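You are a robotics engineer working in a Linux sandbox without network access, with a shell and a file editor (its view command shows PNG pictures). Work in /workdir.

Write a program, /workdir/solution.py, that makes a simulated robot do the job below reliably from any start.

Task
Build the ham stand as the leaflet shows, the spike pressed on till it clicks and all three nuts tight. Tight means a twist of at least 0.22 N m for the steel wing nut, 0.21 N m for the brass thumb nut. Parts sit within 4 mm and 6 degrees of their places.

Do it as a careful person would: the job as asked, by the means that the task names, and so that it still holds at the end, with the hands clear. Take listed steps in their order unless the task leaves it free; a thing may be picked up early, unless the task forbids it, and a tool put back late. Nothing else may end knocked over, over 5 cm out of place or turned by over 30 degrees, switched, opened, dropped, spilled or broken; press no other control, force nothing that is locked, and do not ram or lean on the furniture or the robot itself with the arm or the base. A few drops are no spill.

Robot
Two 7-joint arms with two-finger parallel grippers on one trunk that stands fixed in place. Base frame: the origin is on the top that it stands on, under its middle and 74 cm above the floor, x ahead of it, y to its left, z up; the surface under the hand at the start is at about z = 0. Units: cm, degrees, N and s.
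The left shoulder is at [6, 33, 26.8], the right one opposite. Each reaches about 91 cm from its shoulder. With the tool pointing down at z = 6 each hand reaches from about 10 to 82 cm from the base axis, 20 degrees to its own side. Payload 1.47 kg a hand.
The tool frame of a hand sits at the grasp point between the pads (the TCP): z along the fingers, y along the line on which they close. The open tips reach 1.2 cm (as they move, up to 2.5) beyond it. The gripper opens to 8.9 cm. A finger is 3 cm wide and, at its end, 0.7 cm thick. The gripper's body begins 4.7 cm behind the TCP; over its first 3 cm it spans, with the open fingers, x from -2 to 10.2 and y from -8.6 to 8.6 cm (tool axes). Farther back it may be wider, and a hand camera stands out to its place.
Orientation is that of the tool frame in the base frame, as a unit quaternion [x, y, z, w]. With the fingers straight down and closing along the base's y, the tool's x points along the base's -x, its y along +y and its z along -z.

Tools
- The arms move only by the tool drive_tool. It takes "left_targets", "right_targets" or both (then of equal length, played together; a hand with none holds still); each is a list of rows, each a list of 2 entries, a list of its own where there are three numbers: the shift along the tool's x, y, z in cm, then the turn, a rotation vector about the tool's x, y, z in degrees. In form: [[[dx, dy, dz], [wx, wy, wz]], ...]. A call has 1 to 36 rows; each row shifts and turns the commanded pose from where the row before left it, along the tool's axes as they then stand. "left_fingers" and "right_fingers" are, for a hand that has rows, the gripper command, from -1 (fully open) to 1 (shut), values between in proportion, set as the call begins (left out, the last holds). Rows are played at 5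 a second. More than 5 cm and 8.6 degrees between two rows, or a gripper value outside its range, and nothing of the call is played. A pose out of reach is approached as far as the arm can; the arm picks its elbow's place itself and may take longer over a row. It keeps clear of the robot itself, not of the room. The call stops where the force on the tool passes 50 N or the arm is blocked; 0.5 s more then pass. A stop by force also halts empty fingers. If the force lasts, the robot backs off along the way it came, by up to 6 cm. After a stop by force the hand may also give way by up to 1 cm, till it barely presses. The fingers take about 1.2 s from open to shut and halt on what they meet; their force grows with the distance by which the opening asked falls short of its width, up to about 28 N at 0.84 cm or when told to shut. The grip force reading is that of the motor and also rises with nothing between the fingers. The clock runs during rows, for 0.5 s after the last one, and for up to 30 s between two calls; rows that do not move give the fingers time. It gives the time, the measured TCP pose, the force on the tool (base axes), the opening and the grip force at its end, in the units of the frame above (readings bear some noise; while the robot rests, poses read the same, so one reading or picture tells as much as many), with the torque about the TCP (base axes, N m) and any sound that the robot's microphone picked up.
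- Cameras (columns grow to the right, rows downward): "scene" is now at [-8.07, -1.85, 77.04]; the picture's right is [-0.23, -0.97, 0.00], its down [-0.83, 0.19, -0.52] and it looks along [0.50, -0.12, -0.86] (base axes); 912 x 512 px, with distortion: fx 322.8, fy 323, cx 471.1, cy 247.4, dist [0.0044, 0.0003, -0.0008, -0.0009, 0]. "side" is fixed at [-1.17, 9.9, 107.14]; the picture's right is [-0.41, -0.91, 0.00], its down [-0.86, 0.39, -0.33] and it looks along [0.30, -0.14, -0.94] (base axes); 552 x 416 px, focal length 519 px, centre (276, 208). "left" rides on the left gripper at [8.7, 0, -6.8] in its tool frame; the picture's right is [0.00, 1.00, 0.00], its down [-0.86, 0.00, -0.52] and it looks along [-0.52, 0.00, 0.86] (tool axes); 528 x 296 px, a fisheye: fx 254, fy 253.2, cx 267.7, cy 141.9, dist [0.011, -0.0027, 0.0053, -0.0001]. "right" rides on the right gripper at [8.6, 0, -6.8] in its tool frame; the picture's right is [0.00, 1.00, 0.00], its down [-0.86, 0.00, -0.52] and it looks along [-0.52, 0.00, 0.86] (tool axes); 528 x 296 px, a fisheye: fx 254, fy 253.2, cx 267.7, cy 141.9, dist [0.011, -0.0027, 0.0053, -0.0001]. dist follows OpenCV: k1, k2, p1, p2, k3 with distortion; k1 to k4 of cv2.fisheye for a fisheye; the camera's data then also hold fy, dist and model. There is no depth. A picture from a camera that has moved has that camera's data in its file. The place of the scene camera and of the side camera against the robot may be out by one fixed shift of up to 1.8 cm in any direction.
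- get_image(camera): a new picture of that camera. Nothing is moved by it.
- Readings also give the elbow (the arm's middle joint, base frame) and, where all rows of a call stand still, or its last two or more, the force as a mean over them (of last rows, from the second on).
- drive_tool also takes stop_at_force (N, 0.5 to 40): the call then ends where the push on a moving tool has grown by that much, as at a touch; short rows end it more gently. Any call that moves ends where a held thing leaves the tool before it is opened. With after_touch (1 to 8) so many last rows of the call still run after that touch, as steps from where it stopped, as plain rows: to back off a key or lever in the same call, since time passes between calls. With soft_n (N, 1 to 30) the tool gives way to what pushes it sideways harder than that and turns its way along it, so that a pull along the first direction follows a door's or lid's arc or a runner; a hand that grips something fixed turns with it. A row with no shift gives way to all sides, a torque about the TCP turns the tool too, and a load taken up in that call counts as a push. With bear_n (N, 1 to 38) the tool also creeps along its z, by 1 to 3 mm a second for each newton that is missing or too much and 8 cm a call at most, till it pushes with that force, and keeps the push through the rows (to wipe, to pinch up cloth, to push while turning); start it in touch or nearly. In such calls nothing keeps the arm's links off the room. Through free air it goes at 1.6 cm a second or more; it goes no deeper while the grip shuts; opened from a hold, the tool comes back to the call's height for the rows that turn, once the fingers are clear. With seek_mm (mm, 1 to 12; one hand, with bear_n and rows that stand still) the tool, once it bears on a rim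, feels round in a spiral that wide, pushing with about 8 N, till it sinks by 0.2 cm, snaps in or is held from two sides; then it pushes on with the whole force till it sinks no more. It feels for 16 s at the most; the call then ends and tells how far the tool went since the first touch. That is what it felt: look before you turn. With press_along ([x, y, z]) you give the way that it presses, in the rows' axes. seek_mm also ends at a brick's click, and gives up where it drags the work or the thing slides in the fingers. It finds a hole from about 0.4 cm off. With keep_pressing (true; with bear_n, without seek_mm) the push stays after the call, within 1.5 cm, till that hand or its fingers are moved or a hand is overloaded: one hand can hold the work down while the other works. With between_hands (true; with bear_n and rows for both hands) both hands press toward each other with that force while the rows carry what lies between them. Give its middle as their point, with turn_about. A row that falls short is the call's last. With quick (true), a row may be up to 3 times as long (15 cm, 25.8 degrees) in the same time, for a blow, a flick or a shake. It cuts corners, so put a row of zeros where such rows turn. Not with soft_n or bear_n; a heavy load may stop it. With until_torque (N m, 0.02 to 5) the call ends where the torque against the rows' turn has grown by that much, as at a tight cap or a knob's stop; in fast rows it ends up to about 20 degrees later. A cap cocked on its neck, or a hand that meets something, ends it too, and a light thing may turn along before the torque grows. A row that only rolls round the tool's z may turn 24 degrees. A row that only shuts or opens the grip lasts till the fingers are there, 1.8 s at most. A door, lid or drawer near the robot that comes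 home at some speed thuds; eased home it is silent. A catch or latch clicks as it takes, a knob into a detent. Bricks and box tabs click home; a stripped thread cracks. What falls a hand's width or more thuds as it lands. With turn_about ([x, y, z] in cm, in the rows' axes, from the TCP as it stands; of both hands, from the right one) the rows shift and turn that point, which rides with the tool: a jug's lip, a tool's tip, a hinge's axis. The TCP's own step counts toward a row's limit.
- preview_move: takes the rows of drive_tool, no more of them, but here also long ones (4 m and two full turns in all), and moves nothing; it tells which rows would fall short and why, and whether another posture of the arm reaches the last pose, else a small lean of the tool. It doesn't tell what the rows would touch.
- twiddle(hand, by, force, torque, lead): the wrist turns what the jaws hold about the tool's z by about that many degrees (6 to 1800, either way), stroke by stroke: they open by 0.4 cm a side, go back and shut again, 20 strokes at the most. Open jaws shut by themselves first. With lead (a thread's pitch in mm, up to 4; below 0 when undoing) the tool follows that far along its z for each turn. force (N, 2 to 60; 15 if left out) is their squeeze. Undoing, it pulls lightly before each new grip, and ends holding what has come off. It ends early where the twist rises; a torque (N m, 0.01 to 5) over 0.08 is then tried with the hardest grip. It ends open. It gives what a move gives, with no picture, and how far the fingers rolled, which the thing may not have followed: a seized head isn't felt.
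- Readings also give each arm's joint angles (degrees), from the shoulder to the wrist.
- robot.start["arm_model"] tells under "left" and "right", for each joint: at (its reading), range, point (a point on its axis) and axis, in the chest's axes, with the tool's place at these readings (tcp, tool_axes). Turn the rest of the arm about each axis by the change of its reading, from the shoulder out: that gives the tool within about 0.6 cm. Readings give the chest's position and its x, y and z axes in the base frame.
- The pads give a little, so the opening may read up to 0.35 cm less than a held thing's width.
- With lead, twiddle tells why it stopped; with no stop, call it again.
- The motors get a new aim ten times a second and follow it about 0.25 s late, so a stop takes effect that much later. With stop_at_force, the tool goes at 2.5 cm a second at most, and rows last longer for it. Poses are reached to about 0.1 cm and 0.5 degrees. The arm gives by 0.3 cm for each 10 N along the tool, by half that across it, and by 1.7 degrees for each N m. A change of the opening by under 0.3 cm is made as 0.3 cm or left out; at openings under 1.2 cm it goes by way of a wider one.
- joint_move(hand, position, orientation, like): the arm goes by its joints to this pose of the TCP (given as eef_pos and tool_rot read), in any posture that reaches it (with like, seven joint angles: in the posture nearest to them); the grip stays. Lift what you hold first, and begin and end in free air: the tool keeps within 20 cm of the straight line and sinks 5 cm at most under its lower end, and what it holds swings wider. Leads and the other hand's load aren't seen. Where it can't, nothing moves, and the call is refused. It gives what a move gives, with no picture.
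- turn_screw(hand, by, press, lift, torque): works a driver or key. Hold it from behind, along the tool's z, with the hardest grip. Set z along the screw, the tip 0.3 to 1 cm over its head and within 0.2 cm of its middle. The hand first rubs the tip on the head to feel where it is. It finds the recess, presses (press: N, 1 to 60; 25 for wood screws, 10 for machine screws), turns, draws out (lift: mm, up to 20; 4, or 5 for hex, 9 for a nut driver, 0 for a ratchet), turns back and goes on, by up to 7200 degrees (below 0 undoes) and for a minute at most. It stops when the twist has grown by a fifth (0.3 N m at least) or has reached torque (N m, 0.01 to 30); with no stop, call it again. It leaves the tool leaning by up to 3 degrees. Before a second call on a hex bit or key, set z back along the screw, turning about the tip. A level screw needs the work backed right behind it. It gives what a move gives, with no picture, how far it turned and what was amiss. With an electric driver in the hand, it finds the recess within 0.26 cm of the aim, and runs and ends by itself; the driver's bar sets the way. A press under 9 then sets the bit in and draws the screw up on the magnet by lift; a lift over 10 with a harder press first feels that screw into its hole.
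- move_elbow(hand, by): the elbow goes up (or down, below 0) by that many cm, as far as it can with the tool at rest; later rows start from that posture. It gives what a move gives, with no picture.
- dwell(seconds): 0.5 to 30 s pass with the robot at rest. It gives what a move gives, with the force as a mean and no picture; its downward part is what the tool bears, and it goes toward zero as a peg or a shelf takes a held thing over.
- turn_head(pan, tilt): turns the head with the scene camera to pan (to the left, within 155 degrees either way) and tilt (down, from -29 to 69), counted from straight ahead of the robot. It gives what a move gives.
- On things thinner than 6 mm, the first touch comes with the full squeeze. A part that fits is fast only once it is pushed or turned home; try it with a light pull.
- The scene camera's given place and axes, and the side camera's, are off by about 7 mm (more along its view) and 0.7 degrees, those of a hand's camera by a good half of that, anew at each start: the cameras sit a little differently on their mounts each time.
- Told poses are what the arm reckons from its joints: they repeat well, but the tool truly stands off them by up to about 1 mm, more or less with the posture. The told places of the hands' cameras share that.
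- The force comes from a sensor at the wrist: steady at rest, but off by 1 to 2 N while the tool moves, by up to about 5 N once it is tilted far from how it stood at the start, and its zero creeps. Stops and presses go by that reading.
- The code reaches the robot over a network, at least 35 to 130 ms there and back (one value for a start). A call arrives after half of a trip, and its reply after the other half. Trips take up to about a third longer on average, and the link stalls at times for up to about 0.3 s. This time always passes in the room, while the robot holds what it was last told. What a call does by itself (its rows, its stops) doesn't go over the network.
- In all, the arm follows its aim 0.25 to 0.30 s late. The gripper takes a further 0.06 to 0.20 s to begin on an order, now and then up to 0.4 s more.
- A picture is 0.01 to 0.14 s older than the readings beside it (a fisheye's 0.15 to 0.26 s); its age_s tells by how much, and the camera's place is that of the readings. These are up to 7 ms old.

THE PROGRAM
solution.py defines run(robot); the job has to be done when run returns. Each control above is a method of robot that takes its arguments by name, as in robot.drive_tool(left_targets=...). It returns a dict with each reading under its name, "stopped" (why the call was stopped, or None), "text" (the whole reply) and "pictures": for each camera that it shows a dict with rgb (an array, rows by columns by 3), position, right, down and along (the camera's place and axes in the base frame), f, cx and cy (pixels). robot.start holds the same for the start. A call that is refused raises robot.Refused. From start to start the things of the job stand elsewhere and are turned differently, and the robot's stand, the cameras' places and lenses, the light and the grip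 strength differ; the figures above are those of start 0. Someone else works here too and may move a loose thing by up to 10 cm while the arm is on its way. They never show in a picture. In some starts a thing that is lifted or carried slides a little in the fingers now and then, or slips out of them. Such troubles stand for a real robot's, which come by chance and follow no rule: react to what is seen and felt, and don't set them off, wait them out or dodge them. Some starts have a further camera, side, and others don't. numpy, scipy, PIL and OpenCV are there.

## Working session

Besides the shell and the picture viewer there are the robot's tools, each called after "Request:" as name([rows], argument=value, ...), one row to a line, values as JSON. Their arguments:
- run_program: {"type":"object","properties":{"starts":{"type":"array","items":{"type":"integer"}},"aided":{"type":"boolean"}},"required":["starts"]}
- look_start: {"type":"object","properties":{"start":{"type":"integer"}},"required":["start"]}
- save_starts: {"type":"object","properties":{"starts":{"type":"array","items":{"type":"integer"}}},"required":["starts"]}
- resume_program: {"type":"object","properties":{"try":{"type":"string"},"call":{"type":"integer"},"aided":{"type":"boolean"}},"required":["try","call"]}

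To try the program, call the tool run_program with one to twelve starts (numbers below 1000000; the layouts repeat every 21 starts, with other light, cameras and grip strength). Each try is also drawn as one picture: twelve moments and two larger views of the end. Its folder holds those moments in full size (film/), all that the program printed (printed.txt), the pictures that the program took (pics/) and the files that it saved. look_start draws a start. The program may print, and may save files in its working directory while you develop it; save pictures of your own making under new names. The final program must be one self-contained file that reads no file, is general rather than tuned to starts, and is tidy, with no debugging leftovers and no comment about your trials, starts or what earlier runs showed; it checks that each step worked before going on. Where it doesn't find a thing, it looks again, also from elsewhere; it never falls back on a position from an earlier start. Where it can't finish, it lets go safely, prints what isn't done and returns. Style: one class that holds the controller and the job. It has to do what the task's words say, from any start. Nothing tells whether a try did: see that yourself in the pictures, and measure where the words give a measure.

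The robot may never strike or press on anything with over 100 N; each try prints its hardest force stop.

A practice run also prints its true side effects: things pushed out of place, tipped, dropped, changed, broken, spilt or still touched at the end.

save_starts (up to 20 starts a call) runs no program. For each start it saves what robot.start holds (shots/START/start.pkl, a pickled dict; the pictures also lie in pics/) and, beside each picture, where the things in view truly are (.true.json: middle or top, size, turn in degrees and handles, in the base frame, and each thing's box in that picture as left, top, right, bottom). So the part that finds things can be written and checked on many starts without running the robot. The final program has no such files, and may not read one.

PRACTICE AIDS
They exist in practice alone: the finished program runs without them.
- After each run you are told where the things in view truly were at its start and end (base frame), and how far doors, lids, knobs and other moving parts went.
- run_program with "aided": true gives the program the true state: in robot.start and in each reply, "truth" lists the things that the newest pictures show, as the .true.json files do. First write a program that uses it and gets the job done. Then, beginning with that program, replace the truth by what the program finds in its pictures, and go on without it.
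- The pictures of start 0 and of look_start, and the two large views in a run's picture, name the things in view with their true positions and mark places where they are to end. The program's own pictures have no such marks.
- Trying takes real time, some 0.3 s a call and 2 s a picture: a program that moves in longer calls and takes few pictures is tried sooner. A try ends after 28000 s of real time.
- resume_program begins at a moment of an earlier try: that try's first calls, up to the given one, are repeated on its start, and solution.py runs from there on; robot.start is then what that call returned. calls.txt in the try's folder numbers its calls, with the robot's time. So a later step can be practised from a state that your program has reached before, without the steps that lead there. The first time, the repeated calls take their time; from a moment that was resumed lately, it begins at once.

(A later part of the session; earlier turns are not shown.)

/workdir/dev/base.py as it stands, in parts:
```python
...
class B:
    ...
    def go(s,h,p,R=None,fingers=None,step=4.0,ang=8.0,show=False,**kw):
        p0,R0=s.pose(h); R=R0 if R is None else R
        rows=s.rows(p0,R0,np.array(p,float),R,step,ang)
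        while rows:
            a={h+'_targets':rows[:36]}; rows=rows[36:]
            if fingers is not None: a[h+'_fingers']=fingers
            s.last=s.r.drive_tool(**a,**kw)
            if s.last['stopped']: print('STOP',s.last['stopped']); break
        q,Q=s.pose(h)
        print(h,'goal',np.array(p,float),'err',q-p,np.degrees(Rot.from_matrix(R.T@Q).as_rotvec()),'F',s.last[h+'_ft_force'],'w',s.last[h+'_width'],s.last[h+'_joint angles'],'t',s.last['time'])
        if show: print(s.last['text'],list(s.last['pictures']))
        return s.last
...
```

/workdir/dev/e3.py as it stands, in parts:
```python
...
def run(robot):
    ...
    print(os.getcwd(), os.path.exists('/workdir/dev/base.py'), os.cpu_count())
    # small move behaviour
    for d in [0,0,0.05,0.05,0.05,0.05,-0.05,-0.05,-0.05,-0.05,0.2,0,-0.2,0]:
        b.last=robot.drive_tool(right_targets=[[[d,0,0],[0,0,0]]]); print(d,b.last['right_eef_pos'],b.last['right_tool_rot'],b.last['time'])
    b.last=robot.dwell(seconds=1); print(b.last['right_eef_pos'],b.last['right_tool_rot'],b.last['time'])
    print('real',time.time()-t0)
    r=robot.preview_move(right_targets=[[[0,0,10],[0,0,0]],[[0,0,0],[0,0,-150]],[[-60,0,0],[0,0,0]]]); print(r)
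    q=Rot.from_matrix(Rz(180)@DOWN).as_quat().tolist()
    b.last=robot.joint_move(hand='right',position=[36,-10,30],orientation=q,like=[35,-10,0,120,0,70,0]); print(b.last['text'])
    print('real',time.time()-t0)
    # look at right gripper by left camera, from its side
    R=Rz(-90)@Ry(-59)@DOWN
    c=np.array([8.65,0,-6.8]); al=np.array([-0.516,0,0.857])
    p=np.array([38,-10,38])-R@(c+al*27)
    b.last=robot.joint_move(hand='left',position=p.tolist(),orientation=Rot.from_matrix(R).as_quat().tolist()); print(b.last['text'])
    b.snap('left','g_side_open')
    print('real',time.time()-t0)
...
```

View /workdir/tmp/a.png

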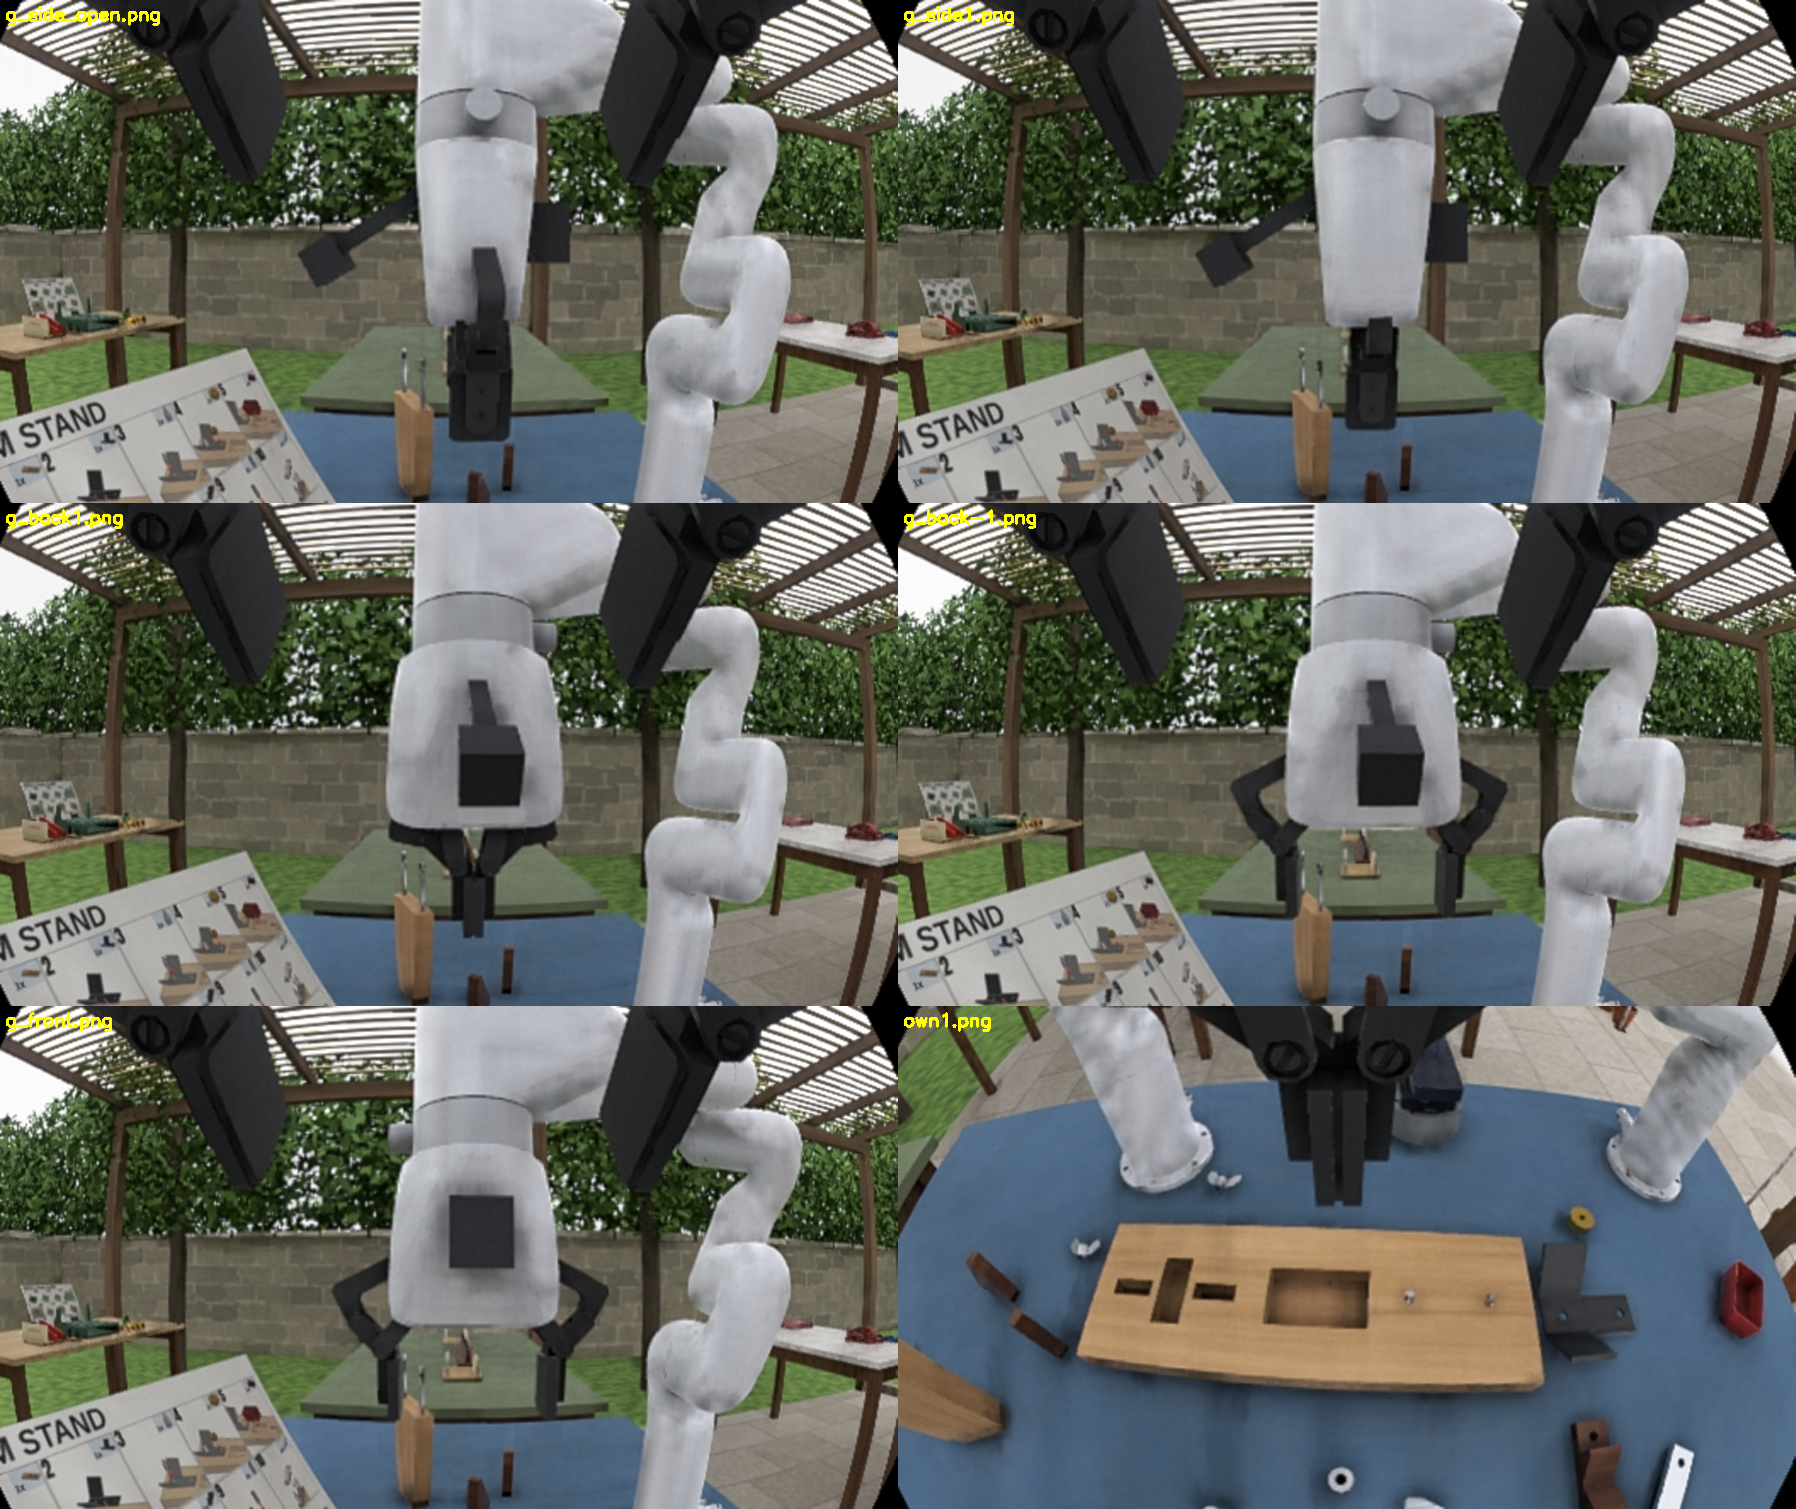

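```bash
cd /workdir; cat > dev/rect.py <<'EOF'
import numpy as np, cv2, pickle
from scipy.spatial.transform import Rotation as Rot
def Rz(a): return Rot.from_euler('z',a,degrees=True).as_matrix()
def load(f): return pickle.load(open(f,'rb'))[0]
def proj(p,X,cal=None):
    C=np.c_[p['right'],p['down'],p['along']]; o=p['position']
    if cal is not None: o=o+C@cal[:3]; C=C@Rot.from_rotvec(cal[3:]).as_matrix()
    Y=(X-o)@C; r=np.hypot(Y[...,0],Y[...,1])+1e-9; t=np.arctan2(r,Y[...,2]); k=p['dist']
    s=t*(1+k[0]*t**2+k[1]*t**4+k[2]*t**6+k[3]*t**8)/r
    return np.stack([p['f']*Y[...,0]*s+p['cx'],p['fy']*Y[...,1]*s+p['cy']],-1)
def rect(p,o,u,v,ur,vr,sc=60,cal=None,gain=1,grid=True,gamma=1):
    a=np.arange(ur[0]*sc,ur[1]*sc)/sc; b=np.arange(vr[1]*sc,vr[0]*sc,-1)/sc
    X=np.array(o)+a[None,:,None]*np.array(u)+b[:,None,None]*np.array(v)
    q=proj(p,X,cal).astype(np.float32)
    im=cv2.remap(p['rgb'][:,:,::-1].copy(),q[...,0],q[...,1],cv2.INTER_CUBIC)
    im=np.clip((im/255.)**gamma*255*gain,0,255).astype(np.uint8)
    if grid:
        ov=im.copy()
        for k in range(int(np.ceil(ur[0])),int(ur[1])+1):
            x=int((k-ur[0])*sc); cv2.line(ov,(x,0),(x,im.shape[0]),(0,255,255) if k else (0,0,255),1); cv2.putText(im,str(k),(x+2,12),0,0.4,(0,255,255))
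        for k in range(int(np.ceil(vr[0])),int(vr[1])+1):
            y=int((vr[1]-k)*sc); cv2.line(ov,(0,y),(im.shape[1],y),(0,255,255) if k else (0,0,255),1); cv2.putText(im,str(k),(2,y-2),0,0.4,(0,255,255))
        im=cv2.addWeighted(im,.7,ov,.3,0)
    return im
def tile(rows,out):
    def hs(r):
        H=max(i.shape[0] for i in r); return np.hstack([np.pad(i,((0,H-i.shape[0]),(0,4),(0,0))) for i in r])
    R=[hs(r) for r in rows]; W=max(i.shape[1] for i in R)
    cv2.imwrite(out,np.vstack([np.pad(i,((0,4),(0,W-i.shape[1]),(0,0))) for i in R]))
EOF
python3 - <<'EOF'
import sys; sys.path.insert(0,'dev')
from rect import *
d='runs/005_start0/'
o=[36,-10,30]
r=[rect(load(d+n+'.pkl'),o,[1,0,0],[0,0,1],(-8,12),(-4,22),sc=30,gamma=.7) for n in ('g_side1','g_back1','g_back-1')]
r2=[rect(load(d+n+'.pkl'),[36,-8.5,30],[1,0,0],[0,0,1],(-7,7),(-4,6),sc=43,gamma=.5) for n in ('g_back1','g_back0.25','g_back-1')]
tile([r,r2],'tmp/a.png')
EOF
```

```text
(no output)
```

View /workdir/tmp/a.png

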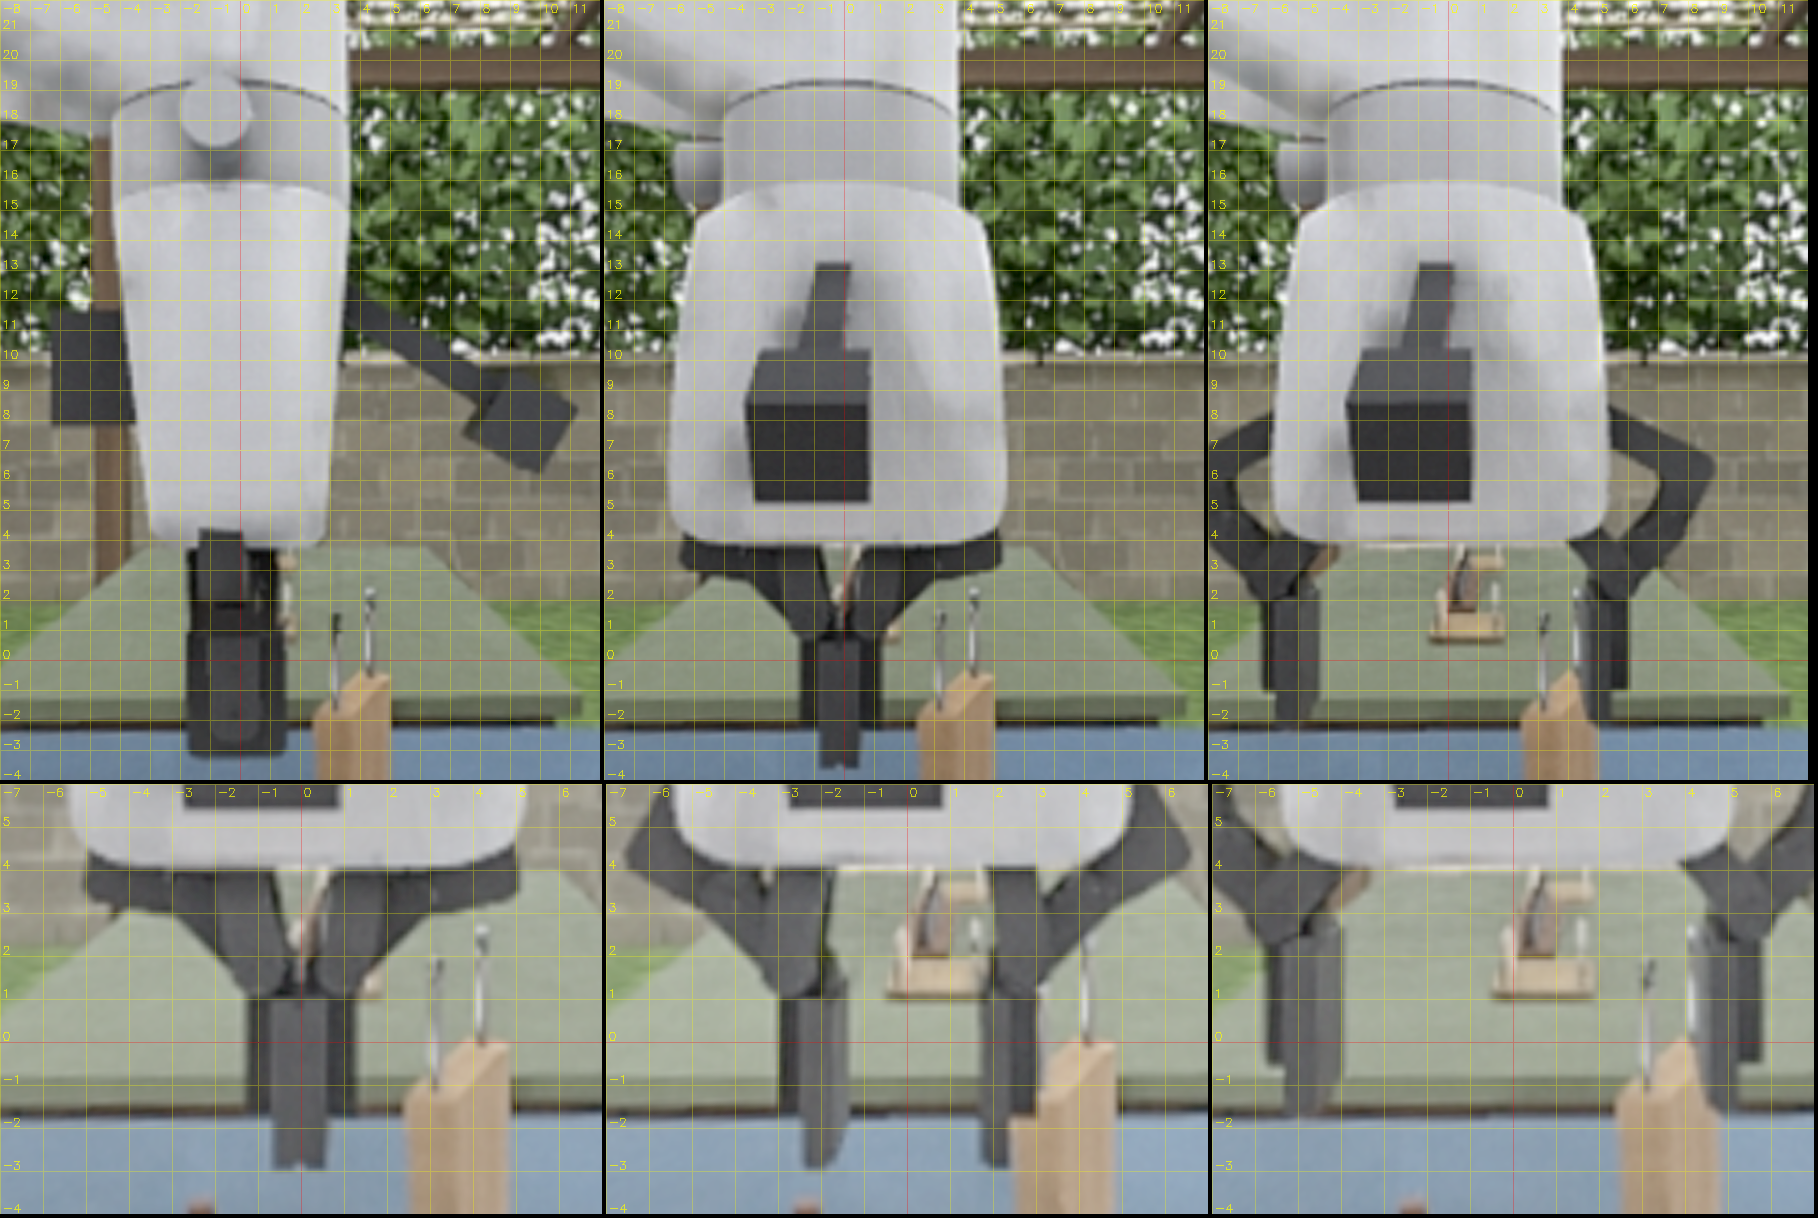

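```bash
cd /workdir; python3 - <<'EOF'
import sys; sys.path.insert(0,'dev')
from rect import *
d='runs/004_start0/'
def top(n,c,yaw,z,ur,vr,sc,**k):
    R=Rz(yaw); return rect(load(d+n+'.pkl'),[c[0],c[1],z],R[:,0],R[:,1],ur,vr,sc,**k)
B=(27.6,-13.5)
r=[top('studs0',B,-93,3,(-22,-4),(-8,8),45),top('slots0',B,-93,3,(-1,22),(-8,8),45)]
r2=[top('cradle0',(28.5,15.1),90,.3,(-7,7),(-7,7),45,gamma=.6),top('saddle0',(45.3,12.4),-90,1.2,(-3,3),(-7,7),45,gamma=.7),top('bar0',(49,20),59,1.5,(-3,3),(-7,7),45),top('cup0',(28.4,39.4),144+90,3.4,(-4,4),(-7,7),45)]
r3=[top('spike0',(45.5,-3.5),79,.8,(-2.5,2.5),(-2.5,2.5),75),top('wing0',(11.7,-24.1),-103,.9,(-2.5,2.5),(-2.5,2.5),75),top('slots0',(20.8,-39.6),-94,.9,(-2.5,2.5),(-2.5,2.5),75),top('spacer0',(43.2,-10.1),0,4.4,(-2,2),(-2.5,2.5),75),top('brass0',(17.1,17.1),-95,1.8,(-2.5,2.5),(-2.5,2.5),75)]
tile([r,r2,r3],'tmp/a.png')
EOF
```

```text
(no output)
```

View /workdir/tmp/a.png

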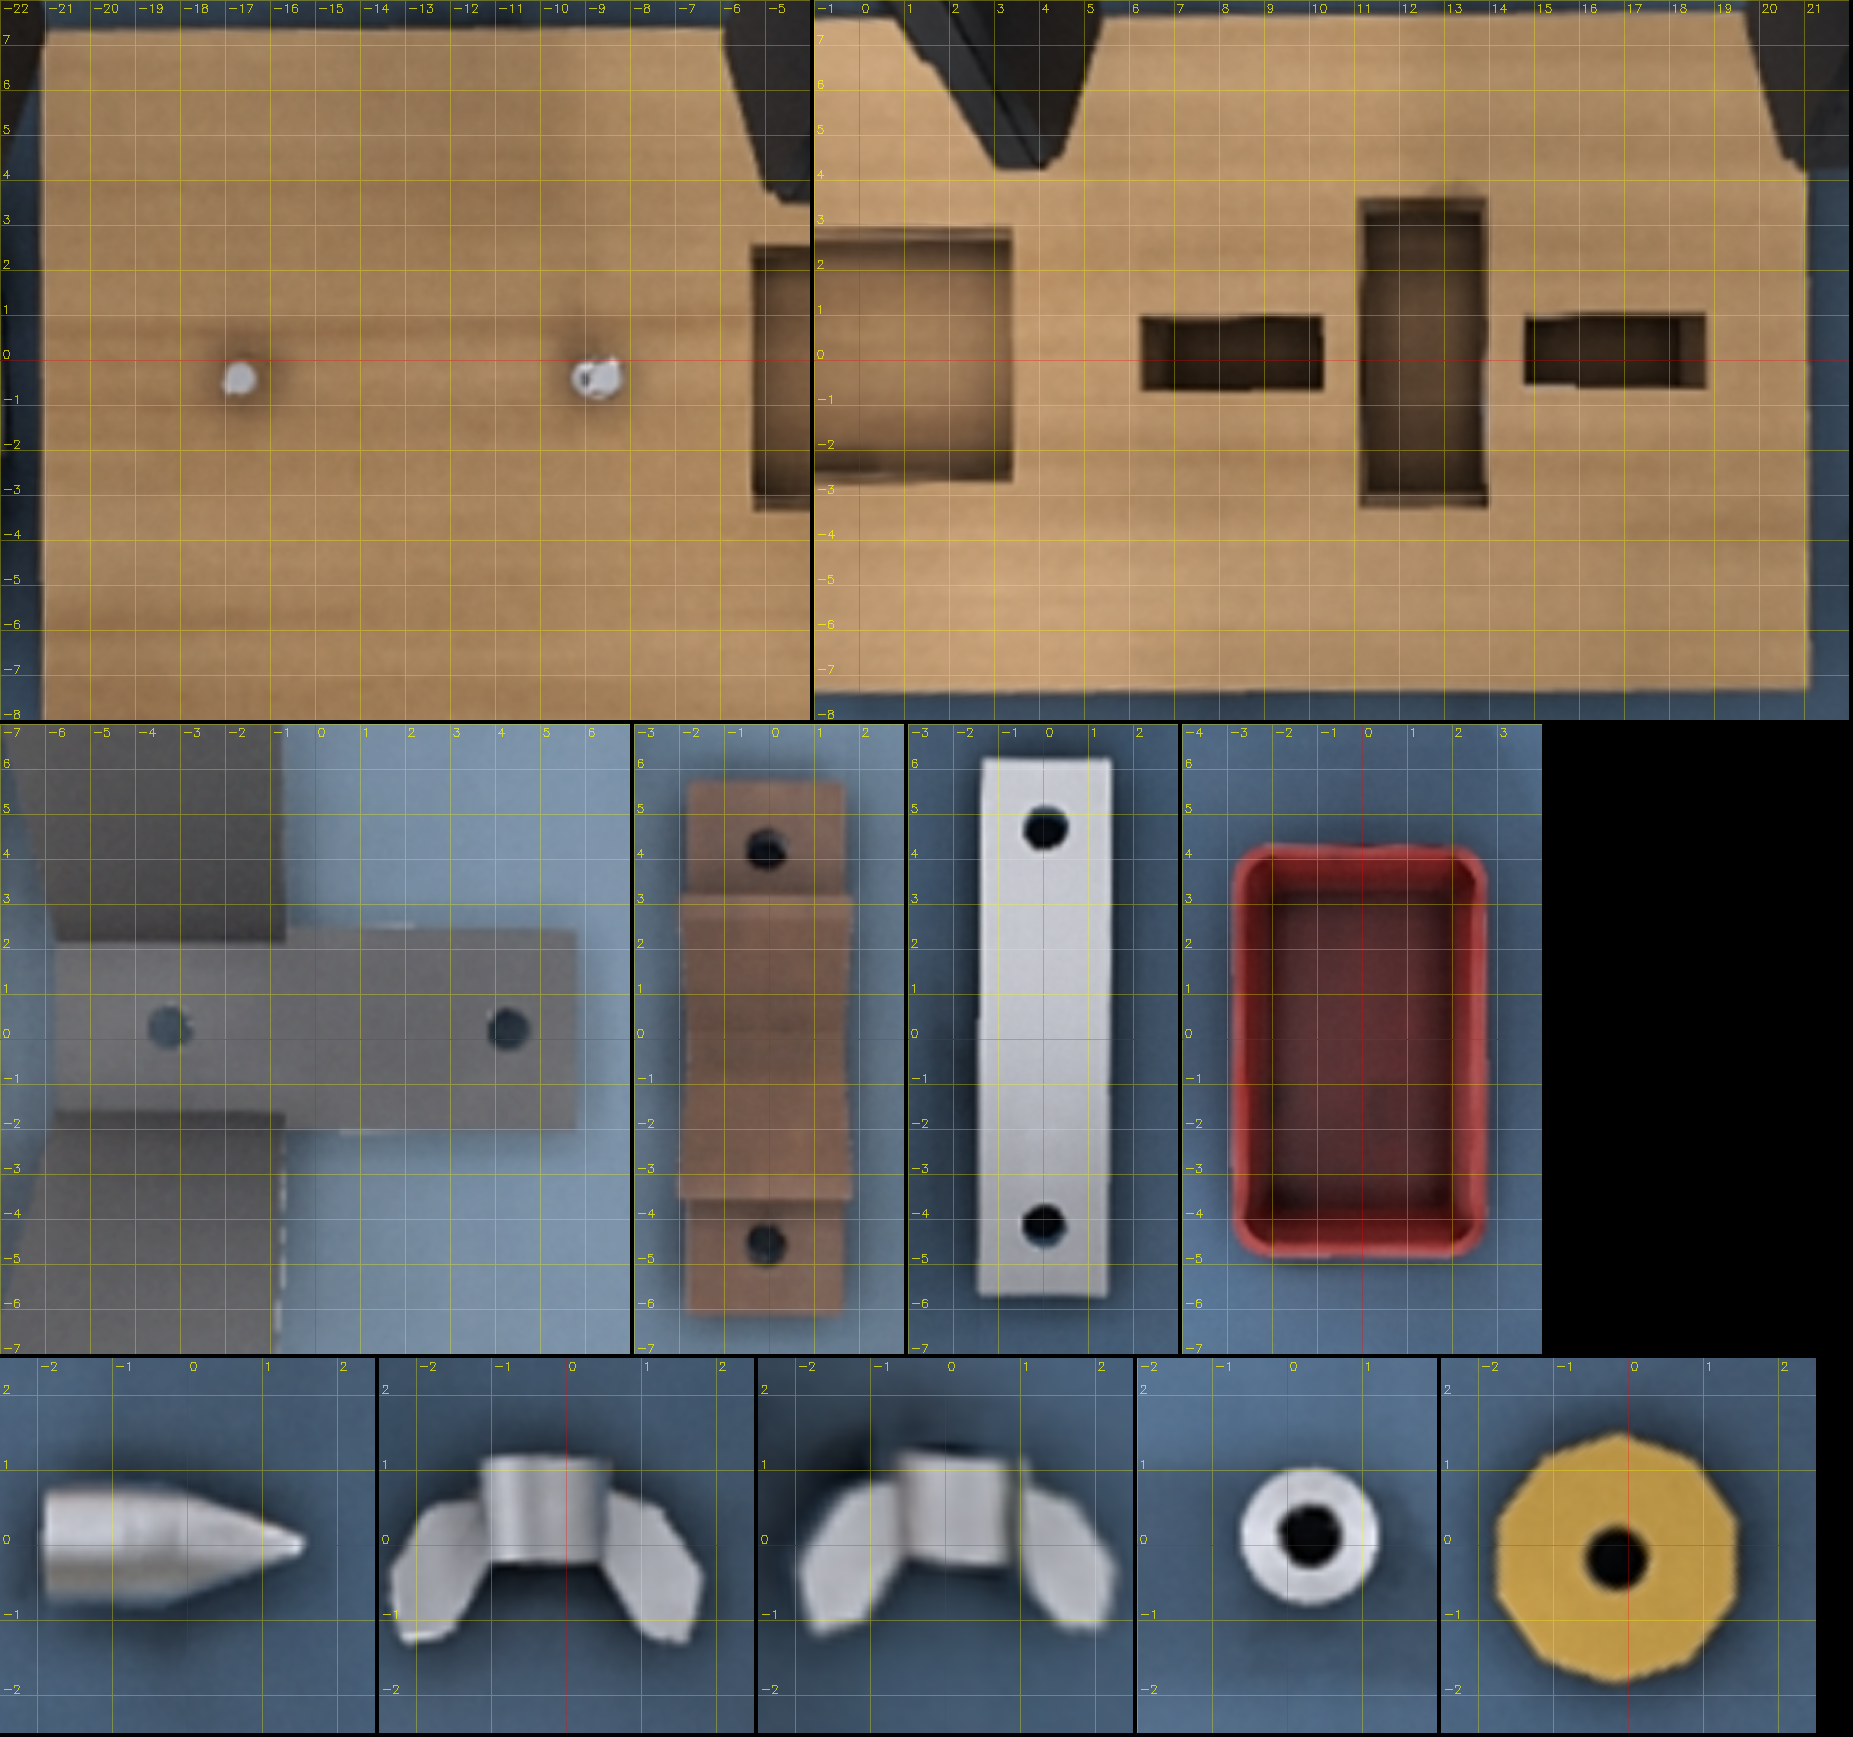

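```bash
cd /workdir; mkdir -p src; cat > src/a_geom.py <<'EOF'
"""Builds the ham stand with two arms. Lengths are in cm, angles in degrees, forces in N."""
from types import SimpleNamespace as Record

import cv2
import numpy as np
from scipy.spatial import ConvexHull
from scipy.spatial.transform import Rotation

X, Y, Z = np.eye(3)


def unit(vectors):
    vectors = np.asarray(vectors, float)
    return vectors / (np.linalg.norm(vectors, axis=-1, keepdims=True) + 1e-12)


def pose(at=(0, 0, 0), axes=None):
    matrix = np.eye(4)
    matrix[:3, 3] = at
    if axes is not None:
        matrix[:3, :3] = axes
    return matrix


def shift(x=0.0, y=0.0, z=0.0):
    return pose((x, y, z))


def turn(axis, degrees):
    return pose(axes=Rotation.from_rotvec(unit(axis) * degrees, degrees=True).as_matrix())


def inverse(matrix):
    return np.linalg.inv(matrix)


def carry(matrix, points):
    """Points of a frame, expressed in the frame that the pose (or each of many) is given in."""
    return points @ np.swapaxes(matrix[..., :3, :3], -1, -2) + matrix[..., None, :3, 3]


def turn_between(first, second):
    """Rotation vector from one pose to another, in the first one's axes."""
    return Rotation.from_matrix(first[:3, :3].T @ second[:3, :3]).as_rotvec(degrees=True)


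def gap_between(first, second):
    """Distance and angle between two poses."""
    return (np.linalg.norm(first[:3, 3] - second[:3, 3]),
            np.linalg.norm(turn_between(first, second)))


def nudged(matrix, step):
    """The pose shifted by step[:3] and turned about its own origin by step[3:] (radians)."""
    return pose(matrix[:3, 3] + step[:3],
                Rotation.from_rotvec(step[3:]).as_matrix() @ matrix[:3, :3])


def solid(corners, colour=None):
    """A convex body: its corners, its face planes, and its edges with the faces beside them."""
    corners = np.array(corners, float).reshape(-1, 3)
    hull = ConvexHull(corners)
    edges = []
    for face, others in enumerate(hull.neighbors):
        for k, other in enumerate(others):
            first, second = hull.equations[face, :3], hull.equations[other, :3]
            if other > face and first @ second < 0.9999:
                start, end = corners[np.delete(hull.simplices[face], k)]
                edges.append((start, end, first, second))
    return Record(corners=corners[hull.vertices], edges=edges, colour=colour,
                  planes=np.unique(hull.equations.round(5), axis=0))


def box(xs, ys, zs, colour=None):
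    return solid([(x, y, z) for x in xs for y in ys for z in zs], colour)


def slab(outline, axis, ends, colour=None):
    """A flat outline, drawn out along the axis with this index."""
    return solid([np.insert(np.array(point, float), axis, end)
                  for point in outline for end in ends], colour)


def circle(radius, z, x=0.0, y=0.0, sides=24):
    angles = np.arange(sides) * 2 * np.pi / sides
    return np.c_[x + radius * np.cos(angles), y + radius * np.sin(angles), np.full(sides, z)]


def lathe(profile, colour=None, x=0.0, y=0.0, sides=24):
    return solid([circle(radius, z, x, y, sides) for radius, z in profile], colour)


def rectangle(x, length, width, z, bevel=0.0):
    a, b = length / 2, width / 2
    quarter = [(a, b)]
    if bevel:
        quarter = [(a - bevel + bevel * np.cos(t), b - bevel + bevel * np.sin(t))
                   for t in np.linspace(0, np.pi / 2, 4)]
    half = quarter + [(-u, v) for u, v in quarter[::-1]]
    return np.array([(x + u, v, z) for u, v in half + [(-u, -v) for u, v in half]])


def depth_in(body, points):
    """How deep points lie in a convex body; negative outside, and then at most their distance."""
    return -(points @ body.planes[:, :3].T + body.planes[:, 3]).max(axis=-1)


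def shape(solids, rims=(), spacing=0.2):
    """A thing's model: convex bodies, and points along their edges and along the rims of holes.

    A rim is a closed line and the normal of the face that it lies in.
    """
    lines = [(*edge, body) for body in solids for edge in body.edges]
    for points, normal in rims:
        lines += [(a, b, normal, normal, None) for a, b in zip(points, np.roll(points, 1, axis=0))]
    rows = []
    for start, end, first, second, body in lines:
        count = max(1, round(np.linalg.norm(end - start) / spacing))
        points = start + np.outer((np.arange(count) + 0.5) / count, end - start)
        keep = np.ones(count, bool)
        for face, other in ((first, second), (second, first)) if body else ():
            beyond = points + 0.04 * unit(other - face * (face @ other)) - 0.01 * face
            for neighbour in solids:
                if neighbour is not body:
                    keep &= depth_in(neighbour, beyond) < 0
        sharp = body is None or first @ second < 0.8
        rows += [np.r_[point, unit(end - start), first, second, sharp] for point in points[keep]]
    rows = np.array(rows)
    corners = np.vstack([body.corners for body in solids])
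    middle = (corners.min(axis=0) + corners.max(axis=0)) / 2
    return Record(solids=solids, corners=corners, middle=middle, points=rows[:, :3],
                  tangents=rows[:, 3:6], normals=rows[:, 6:12].reshape(-1, 2, 3),
                  sharp=rows[:, 12] > 0, radius=np.linalg.norm(corners - middle, axis=1).max())


EOF
cat > dev/meas.py <<'EOF'
import sys,pickle,glob; sys.path.insert(0,'/workdir/dev')
exec(open('/workdir/src/a_geom.py').read())
from scipy.ndimage import map_coordinates
from scipy.optimize import least_squares
np.set_printoptions(precision=3, suppress=True, linewidth=160)
def mkview(f):
    p=pickle.load(open(f,'rb'))[0]
    C=np.c_[p['right'],p['down'],p['along']]; U,_,V=np.linalg.svd(C); C=U@V
    return Record(told=pose(p['position'],C),p=p,img=p['rgb'].astype(np.float32),name=f)
def lens(p,Yc):
    r=np.hypot(Yc[...,0],Yc[...,1])+1e-9; t=np.arctan2(r,Yc[...,2]); k=p['dist']
    s=t*(1+k[0]*t**2+k[1]*t**4+k[2]*t**6+k[3]*t**8)/r
    return np.stack([p['f']*Yc[...,0]*s+p['cx'],p['fy']*Yc[...,1]*s+p['cy']],-1)
def campose(v,cal): return v.told@nudged(np.eye(4),cal)
def proj(v,E,P): return lens(v.p,(P-E[:3,3])@E[:3,:3])
def blocked(eye,P,body):
    a=body.planes[:,:3]@eye+body.planes[:,3]; b=P@body.planes[:,:3].T+body.planes[:,3]+0.02; a=a+0.02
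    d=a-b; t=a/np.where(abs(d)<1e-9,1e-9,d)
    enter=np.where(d>0,t,0).max(1); leave=np.where(d<=0,t,1).min(1)
    return (np.maximum(enter,0)<np.minimum(leave,1))&~((a>0)&(b>0)).any(1)
def fingermask(v):
    g=v.p['rgb'].max(2); m=np.zeros(g.shape,np.uint8)
    cv2.fillPoly(m,[np.array([[100,296],[135,185],[172,183],[185,240],[160,296]]),np.array([[450,296],[400,183],[365,183],[350,240],[370,296]])],1)
    return m>0
def match(v,E,sh,T,W):
    eye=carry(inverse(T),E[None,:3,3])[0]; ray=unit(eye-sh.points); fr=(sh.normals*ray[:,None]).sum(2)
    vis=(fr.max(1)>0.02)&(sh.sharp|(fr.min(1)<0.02))
    for b in sh.solids: vis&=~blocked(eye,sh.points,b)
    P=carry(T,sh.points); u=proj(v,E,P); t=unit(proj(v,E,P+0.01*sh.tangents@T[:3,:3].T)-u); n=np.c_[-t[:,1],t[:,0]]
    vis&=(u[:,0]>8)&(u[:,0]<520)&(u[:,1]>6)&(u[:,1]<290)&(np.hypot(u[:,0]-267,u[:,1]-142)<270)
    idx=np.flatnonzero(vis); idx=idx[~fingermask(v)[u[idx,1].astype(int),u[idx,0].astype(int)]]
    u,t,n=u[idx],t[idx],n[idx]
    if not len(idx): return idx,u,n,np.zeros(0)
    s=np.arange(-W-1.5,W+1.51,0.5); q=(u[:,None]+s[None,:,None]*n[:,None]).astype(np.float32)
    pr=sum(cv2.remap(v.img,q[...,0]+np.float32(k*t[:,:1]),q[...,1]+np.float32(k*t[:,1:]),cv2.INTER_CUBIC) for k in (-.8,0,.8))/3
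    g=np.linalg.norm(pr[:,3:]-pr[:,:-3],axis=2)/1.5; s=(s[3:]+s[:-3])/2
    pk=(g[:,1:-1]>=g[:,:-2])&(g[:,1:-1]>g[:,2:]); sc=np.where(pk,g[:,1:-1]*np.exp(-.5*(s[1:-1]/(W*.6))**2),0); k=sc.argmax(1)+1; r=np.arange(len(k))
    a,b,c=g[r,k-1],g[r,k],g[r,k+1]; d=s[k]+.25*(a-c)/np.minimum(a-2*b+c,-1e-6)
    w=np.clip((b-3)/20,0,1)*(sc.max(1)>0)
    return idx,u+d[:,None]*n,n,w
def solve(views,mk,dims,T,cal,free=(0,1,5),fcal=False,fd=(),Ws=(8,5,3,2,2),jit=0.0,name=''):
    dims=dict(dims); cal=np.array(cal,float); nv=len(views); J=np.zeros((nv,3))
    for W in Ws:
        sh=mk(dims); M=[match(v,shift(*J[i])@campose(v,cal),sh,T,W) for i,v in enumerate(views)]
        D=[]
        from scipy.spatial import cKDTree
        for k in fd:
            s2=mk({**dims,k:dims[k]+0.002}); key=lambda s:np.c_[s.points,s.normals.sum(1)*.3]
            dd,j=cKDTree(key(s2)).query(key(sh)); dv=(s2.points[j]-sh.points)/0.002; dv[dd>0.01]=0; D.append(dv)
        def un(x):
            st=np.zeros(6); st[list(free)]=x[:len(free)]; x=x[len(free):]
            c=cal+(x[:6] if fcal else 0); x=x[6*fcal:]
            return nudged(T,st),c,x[:len(fd)],J+(x[len(fd):].reshape(-1,3) if jit else 0)
        def res(x,split=False):
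            T2,c,dd,j=un(x); P=carry(T2,sh.points+sum((a*b for a,b in zip(dd,D)),0))
            R=[((proj(v,shift(*j[i])@campose(v,c),P[m[0]])-m[1])*m[2]).sum(1) for i,(v,m) in enumerate(zip(views,M))]
            if split: return R
            r=np.concatenate(R); w=np.concatenate([m[3] for m in M]); sg=W*.2
            return np.r_[np.sqrt(w)*np.sign(r)*np.sqrt(np.log1p((r/sg)**2))*sg/0.6,j.ravel()/jit if jit else [],dd/0.3]
        x=least_squares(res,np.zeros(len(free)+6*fcal+len(fd)+(3*nv if jit else 0)),x_scale=0.01,max_nfev=15).x
        R=res(x,True); T,cal,dd,J=un(x)
        for k,a in zip(fd,dd): dims[k]+=a
    print(name,'pos',T[:3,3],'rot',Rotation.from_matrix(T[:3,:3]).as_euler('ZYX',degrees=True),'mad',np.array([np.median(abs(r[m[3]>.5])) if (m[3]>.5).any() else -1 for r,m in zip(R,M)]))
    if fcal: print(' cal',cal[:3],np.degrees(cal[3:]))
    if jit: print(' jit',J.T)
    if fd: print(' ',{k:round(float(dims[k]),3) for k in fd})
    return T,cal,dims,J
def overlay(v,E,sh,T,size=450):
    idx,u,n,w=match(v,E,sh,T,2); q=proj(v,E,carry(T,sh.points[idx])); lo=q.min(0)-6; hi=q.max(0)+6; s=size/(hi-lo).max()
    im=cv2.warpAffine(v.p['rgb'][:,:,::-1].copy(),np.array([[s,0,-lo[0]*s],[0,s,-lo[1]*s]]),(size,size),flags=cv2.INTER_CUBIC)
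    im=((im/255.)**.7*255).astype(np.uint8)
    for a in (q-lo)*s: cv2.circle(im,(int(round(a[0])),int(round(a[1]))),1,(0,255,0),-1)
    return im[::-1,::-1]
def board(d):
    return shape([box((-21,21),(-7.5,7.5),(0,d['h']))],[(rectangle(d['rx'],d['rl'],d['rw'],d['h']),Z),(rectangle(d['mx'],d['ml'],d['mw'],d['h']),Z),(rectangle(d['mx']-d['so'],d['sl'],d['sw'],d['h']),Z),(rectangle(d['mx']+d['so'],d['sl'],d['sw'],d['h']),Z)],0.3)
BD=dict(h=3,rx=-1,rl=8.8,rw=5.6,mx=12.4,ml=2.9,mw=6.9,so=4.25,sl=4.1,sw=1.7)
EOF
python3 - <<'EOF'
exec(open('dev/meas.py').read())
d='runs/004_start0/'
T=shift(27.6,-13.5)@turn(Z,-93)
V=[mkview(d+n+'.pkl') for n in 'board0 board1 recess0 recess1 recess2 slots0 slots1 slots2 wing0 brace0'.split()]+[mkview('runs/005_start0/own-1.pkl'),mkview('runs/005_start0/own-0.5.pkl')]
T1,cal,dims,J=solve(V,board,BD,T,np.zeros(6),fcal=True,fd=list(BD),jit=0.05,Ws=(10,8,5,3,2,2))
V=[mkview(d+n+'.pkl') for n in 'studs0 studs1 studs2 cradle0 cradle1 cradle2 cradle3 cradle4'.split()]
T2,cal2,dims2,J=solve(V,board,dims,T1,np.zeros(6),fcal=True,jit=0.05,Ws=(12,10,8,5,3,2,2))
pickle.dump((T1,cal,cal2,dims),open('tmp/cal0.pkl','wb'))
EOF
```

```text
 pos [ 27.534 -13.396   0.   ] rot [-92.644   0.      0.   ] mad [0.224 0.286 0.154 0.174 0.109 0.133 0.166 0.348 0.156 0.122 0.147 0.137]
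 cal [-0.039 -0.332  0.283] [-0.139  0.427 -0.018]
 jit [[ 0.081 -0.107  0.084 -0.105  0.016  0.107 -0.095 -0.074  0.024  0.084 -0.071  0.055]
 [-0.1   -0.184  0.044  0.069  0.022  0.017  0.053 -0.055  0.046  0.024  0.038  0.025]
 [-0.088 -0.076 -0.003 -0.101 -0.003  0.023  0.014  0.051  0.011 -0.009 -0.032 -0.006]]
  {'h': 2.777, 'rx': -1.179, 'rl': 9.073, 'rw': 5.707, 'mx': 12.511, 'ml': 2.878, 'mw': 6.897, 'so': 4.242, 'sl': 4.058, 'sw': 1.663}
 pos [ 27.65  -13.541   0.   ] rot [-92.146   0.      0.   ] mad [0.173 0.193 0.159 0.137 0.128 0.086 0.081 0.162]
 cal [-0.112  0.021  0.712] [-0.153  0.45  -0.819]
 jit [[ 0.148 -0.11   0.015  0.054  0.024 -0.062 -0.063 -0.006]
 [ 0.053 -0.09   0.004  0.012 -0.018 -0.009 -0.028  0.076]
 [-0.113 -0.002 -0.059  0.018  0.085 -0.015 -0.052  0.004]]
```

```bash
cd /workdir; python3 - <<'EOF'
import pickle,numpy as np
exec(open('src/a_geom.py').read())
np.set_printoptions(precision=2, suppress=True, linewidth=160)
for s in (0,8):
  d=pickle.load(open(f'shots/{s}/start.pkl','rb'))
  for h in ('left','right'):
    m=d['arm_model'][h]; T=np.eye(4); P=[];A=[]
    for a,p,ax in zip(m['at'],m['point'],m['axis']):
        P.append(carry(T,np.array([p]))[0]); A.append(T[:3,:3]@ax)
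        T=T@shift(*p)@turn(ax,-a)@shift(*-np.array(p))
    print(h); print(np.c_[P,A].T); print((T@pose(m['tcp'],np.array(m['tool_axes']).T))[:3])
EOF
```

```text
left
[[ 6.    6.    6.   11.26  3.51  3.51 -4.09]
 [33.   33.   33.   33.   33.   33.   33.  ]
 [ 0.    0.   29.3  29.3  63.56 63.56 73.26]
 [ 0.    0.   -0.    0.   -0.    0.   -0.  ]
 [ 0.    1.    0.    1.    0.    1.    0.  ]
 [-1.    0.   -1.    0.   -1.   -0.   -1.  ]]
[[-1.   -0.    0.   -4.09]
 [ 0.   -1.   -0.   33.  ]
 [ 0.   -0.    1.   88.24]]
right
[[  6.     6.     6.    11.25   3.5    3.5   -4.09]
 [-33.   -33.   -33.   -33.   -33.   -33.   -33.  ]
 [  0.     0.    29.3   29.3   63.56  63.56  73.26]
 [  0.    -0.    -0.    -0.    -0.     0.    -0.  ]
 [  0.     1.     0.     1.     0.     1.    -0.  ]
 [  1.     0.     1.    -0.     1.     0.     1.  ]]
[[ -1.    -0.    -0.    -4.09]
 [  0.    -1.    -0.   -33.  ]
 [ -0.    -0.     1.    88.24]]
left
[[ 6.    6.    6.   11.25  3.51  3.51 -4.09]
 [33.   33.   33.   32.99 33.   33.   33.  ]
 [ 0.    0.   29.31 29.31 63.56 63.56 73.25]
 [ 0.    0.    0.    0.    0.    0.    0.  ]
 [ 0.    1.    0.    1.   -0.    1.   -0.  ]
 [-1.    0.   -1.   -0.   -1.    0.   -1.  ]]
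[[-1.   -0.   -0.   -4.09]
 [ 0.   -1.    0.   32.99]
 [-0.    0.    1.   88.23]]
right
[[  6.     6.     5.99  11.25   3.5    3.5   -4.1 ]
 [-33.   -33.   -33.   -33.01 -33.01 -33.01 -33.  ]
 [  0.     0.    29.31  29.31  63.56  63.56  73.26]
 [  0.     0.    -0.     0.    -0.    -0.    -0.  ]
 [  0.     1.     0.     1.    -0.     1.     0.  ]
 [  1.     0.     1.    -0.     1.     0.     1.  ]]
[[ -1.     0.    -0.    -4.11]
 [ -0.    -1.     0.   -33.  ]
 [ -0.     0.     1.    88.24]]
```

```bash
cd /workdir; cat > dev/carve.py <<'EOF'
import pickle,sys; sys.path.insert(0,'dev')
exec(open('src/a_geom.py').read())
from rect import tile
PTS=np.array([(0,0,0),(0,0,0),(0,0,29.3),(5.25,0,29.3),(-2.5,0,63.56),(-2.5,0,63.56),(-10.1,0,73.26)])
AX=np.array([Z,Y,Z,Y,Z,Y,Z])
def fk(h,q):
    T=shift(6,33 if h=='left' else -33,26.8); out=[T]
    for k in range(7):
        s=-1 if (h=='left' and k%2==0) else 1
        T=T@shift(*PTS[k])@turn(AX[k],s*q[k])@shift(*-PTS[k]); out.append(T)
    return out
rng={0:(-27,-8),1:(-14,8),2:(-8,20),3:(14,36),4:(22,50),5:(44,70),6:(56,76)}
views=[]
for s in range(21):
    d=pickle.load(open(f'shots/{s}/start.pkl','rb'))
    for c in ('scene','side'):
        p=d['pictures'][c]; im=p['rgb'].astype(float)+1
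        bg=((im[...,2]/im[...,0]>1.45)|(im[...,1]/im[...,2]>1.25)|(im[...,0]/im[...,2]>1.5)).astype(np.uint8)
        bg=cv2.erode(bg,np.ones((3,3)))
        views.append((d,p,bg))
rows=[[],[]]
for k,(a,b) in rng.items():
    g=np.stack(np.meshgrid(np.arange(-17,13,.5),np.arange(-14,14,.5),np.arange(a,b,.5),indexing='ij'),-1); P=g.reshape(-1,3); cnt=np.zeros(len(P))
    for d,p,bg in views:
        for h in ('left','right'):
            W=carry(fk(h,d[h+'_joint angles'])[k],P); L=(W-p['position'])@np.c_[p['right'],p['down'],p['along']]
            u=L[:,:2]/L[:,2:]*p['f']+[p['cx'],p['cy']]; ok=(L[:,2]>3)&(u>0).all(1)&(u[:,0]<bg.shape[1]-1)&(u[:,1]<bg.shape[0]-1)
            cnt[ok]+=bg[u[ok,1].astype(int),u[ok,0].astype(int)]
    occ=(cnt<2).reshape(g.shape[:3])
    for r,ax,x0 in ((0,1,-17),(1,0,-14)):
        im=cv2.resize(np.clip(occ.sum(ax).T[::-1]*8,0,255).astype(np.uint8),None,fx=4,fy=4,interpolation=0); im=cv2.cvtColor(im,cv2.COLOR_GRAY2BGR)
        for x in range(-15,15,5): cv2.line(im,((x-x0)*8,0),((x-x0)*8,999),(0,0,255) if x==0 else (0,120,0))
        for z in range(-25,80,5): cv2.line(im,(0,(b-z)*8),(999,(b-z)*8),(0,120,0)); cv2.putText(im,str(z),(0,(b-z)*8),0,.4,(0,255,255))
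        rows[r].append(im)
tile(rows,'tmp/a.png')
EOF
python3 dev/carve.py
```

```text
(no output)
```

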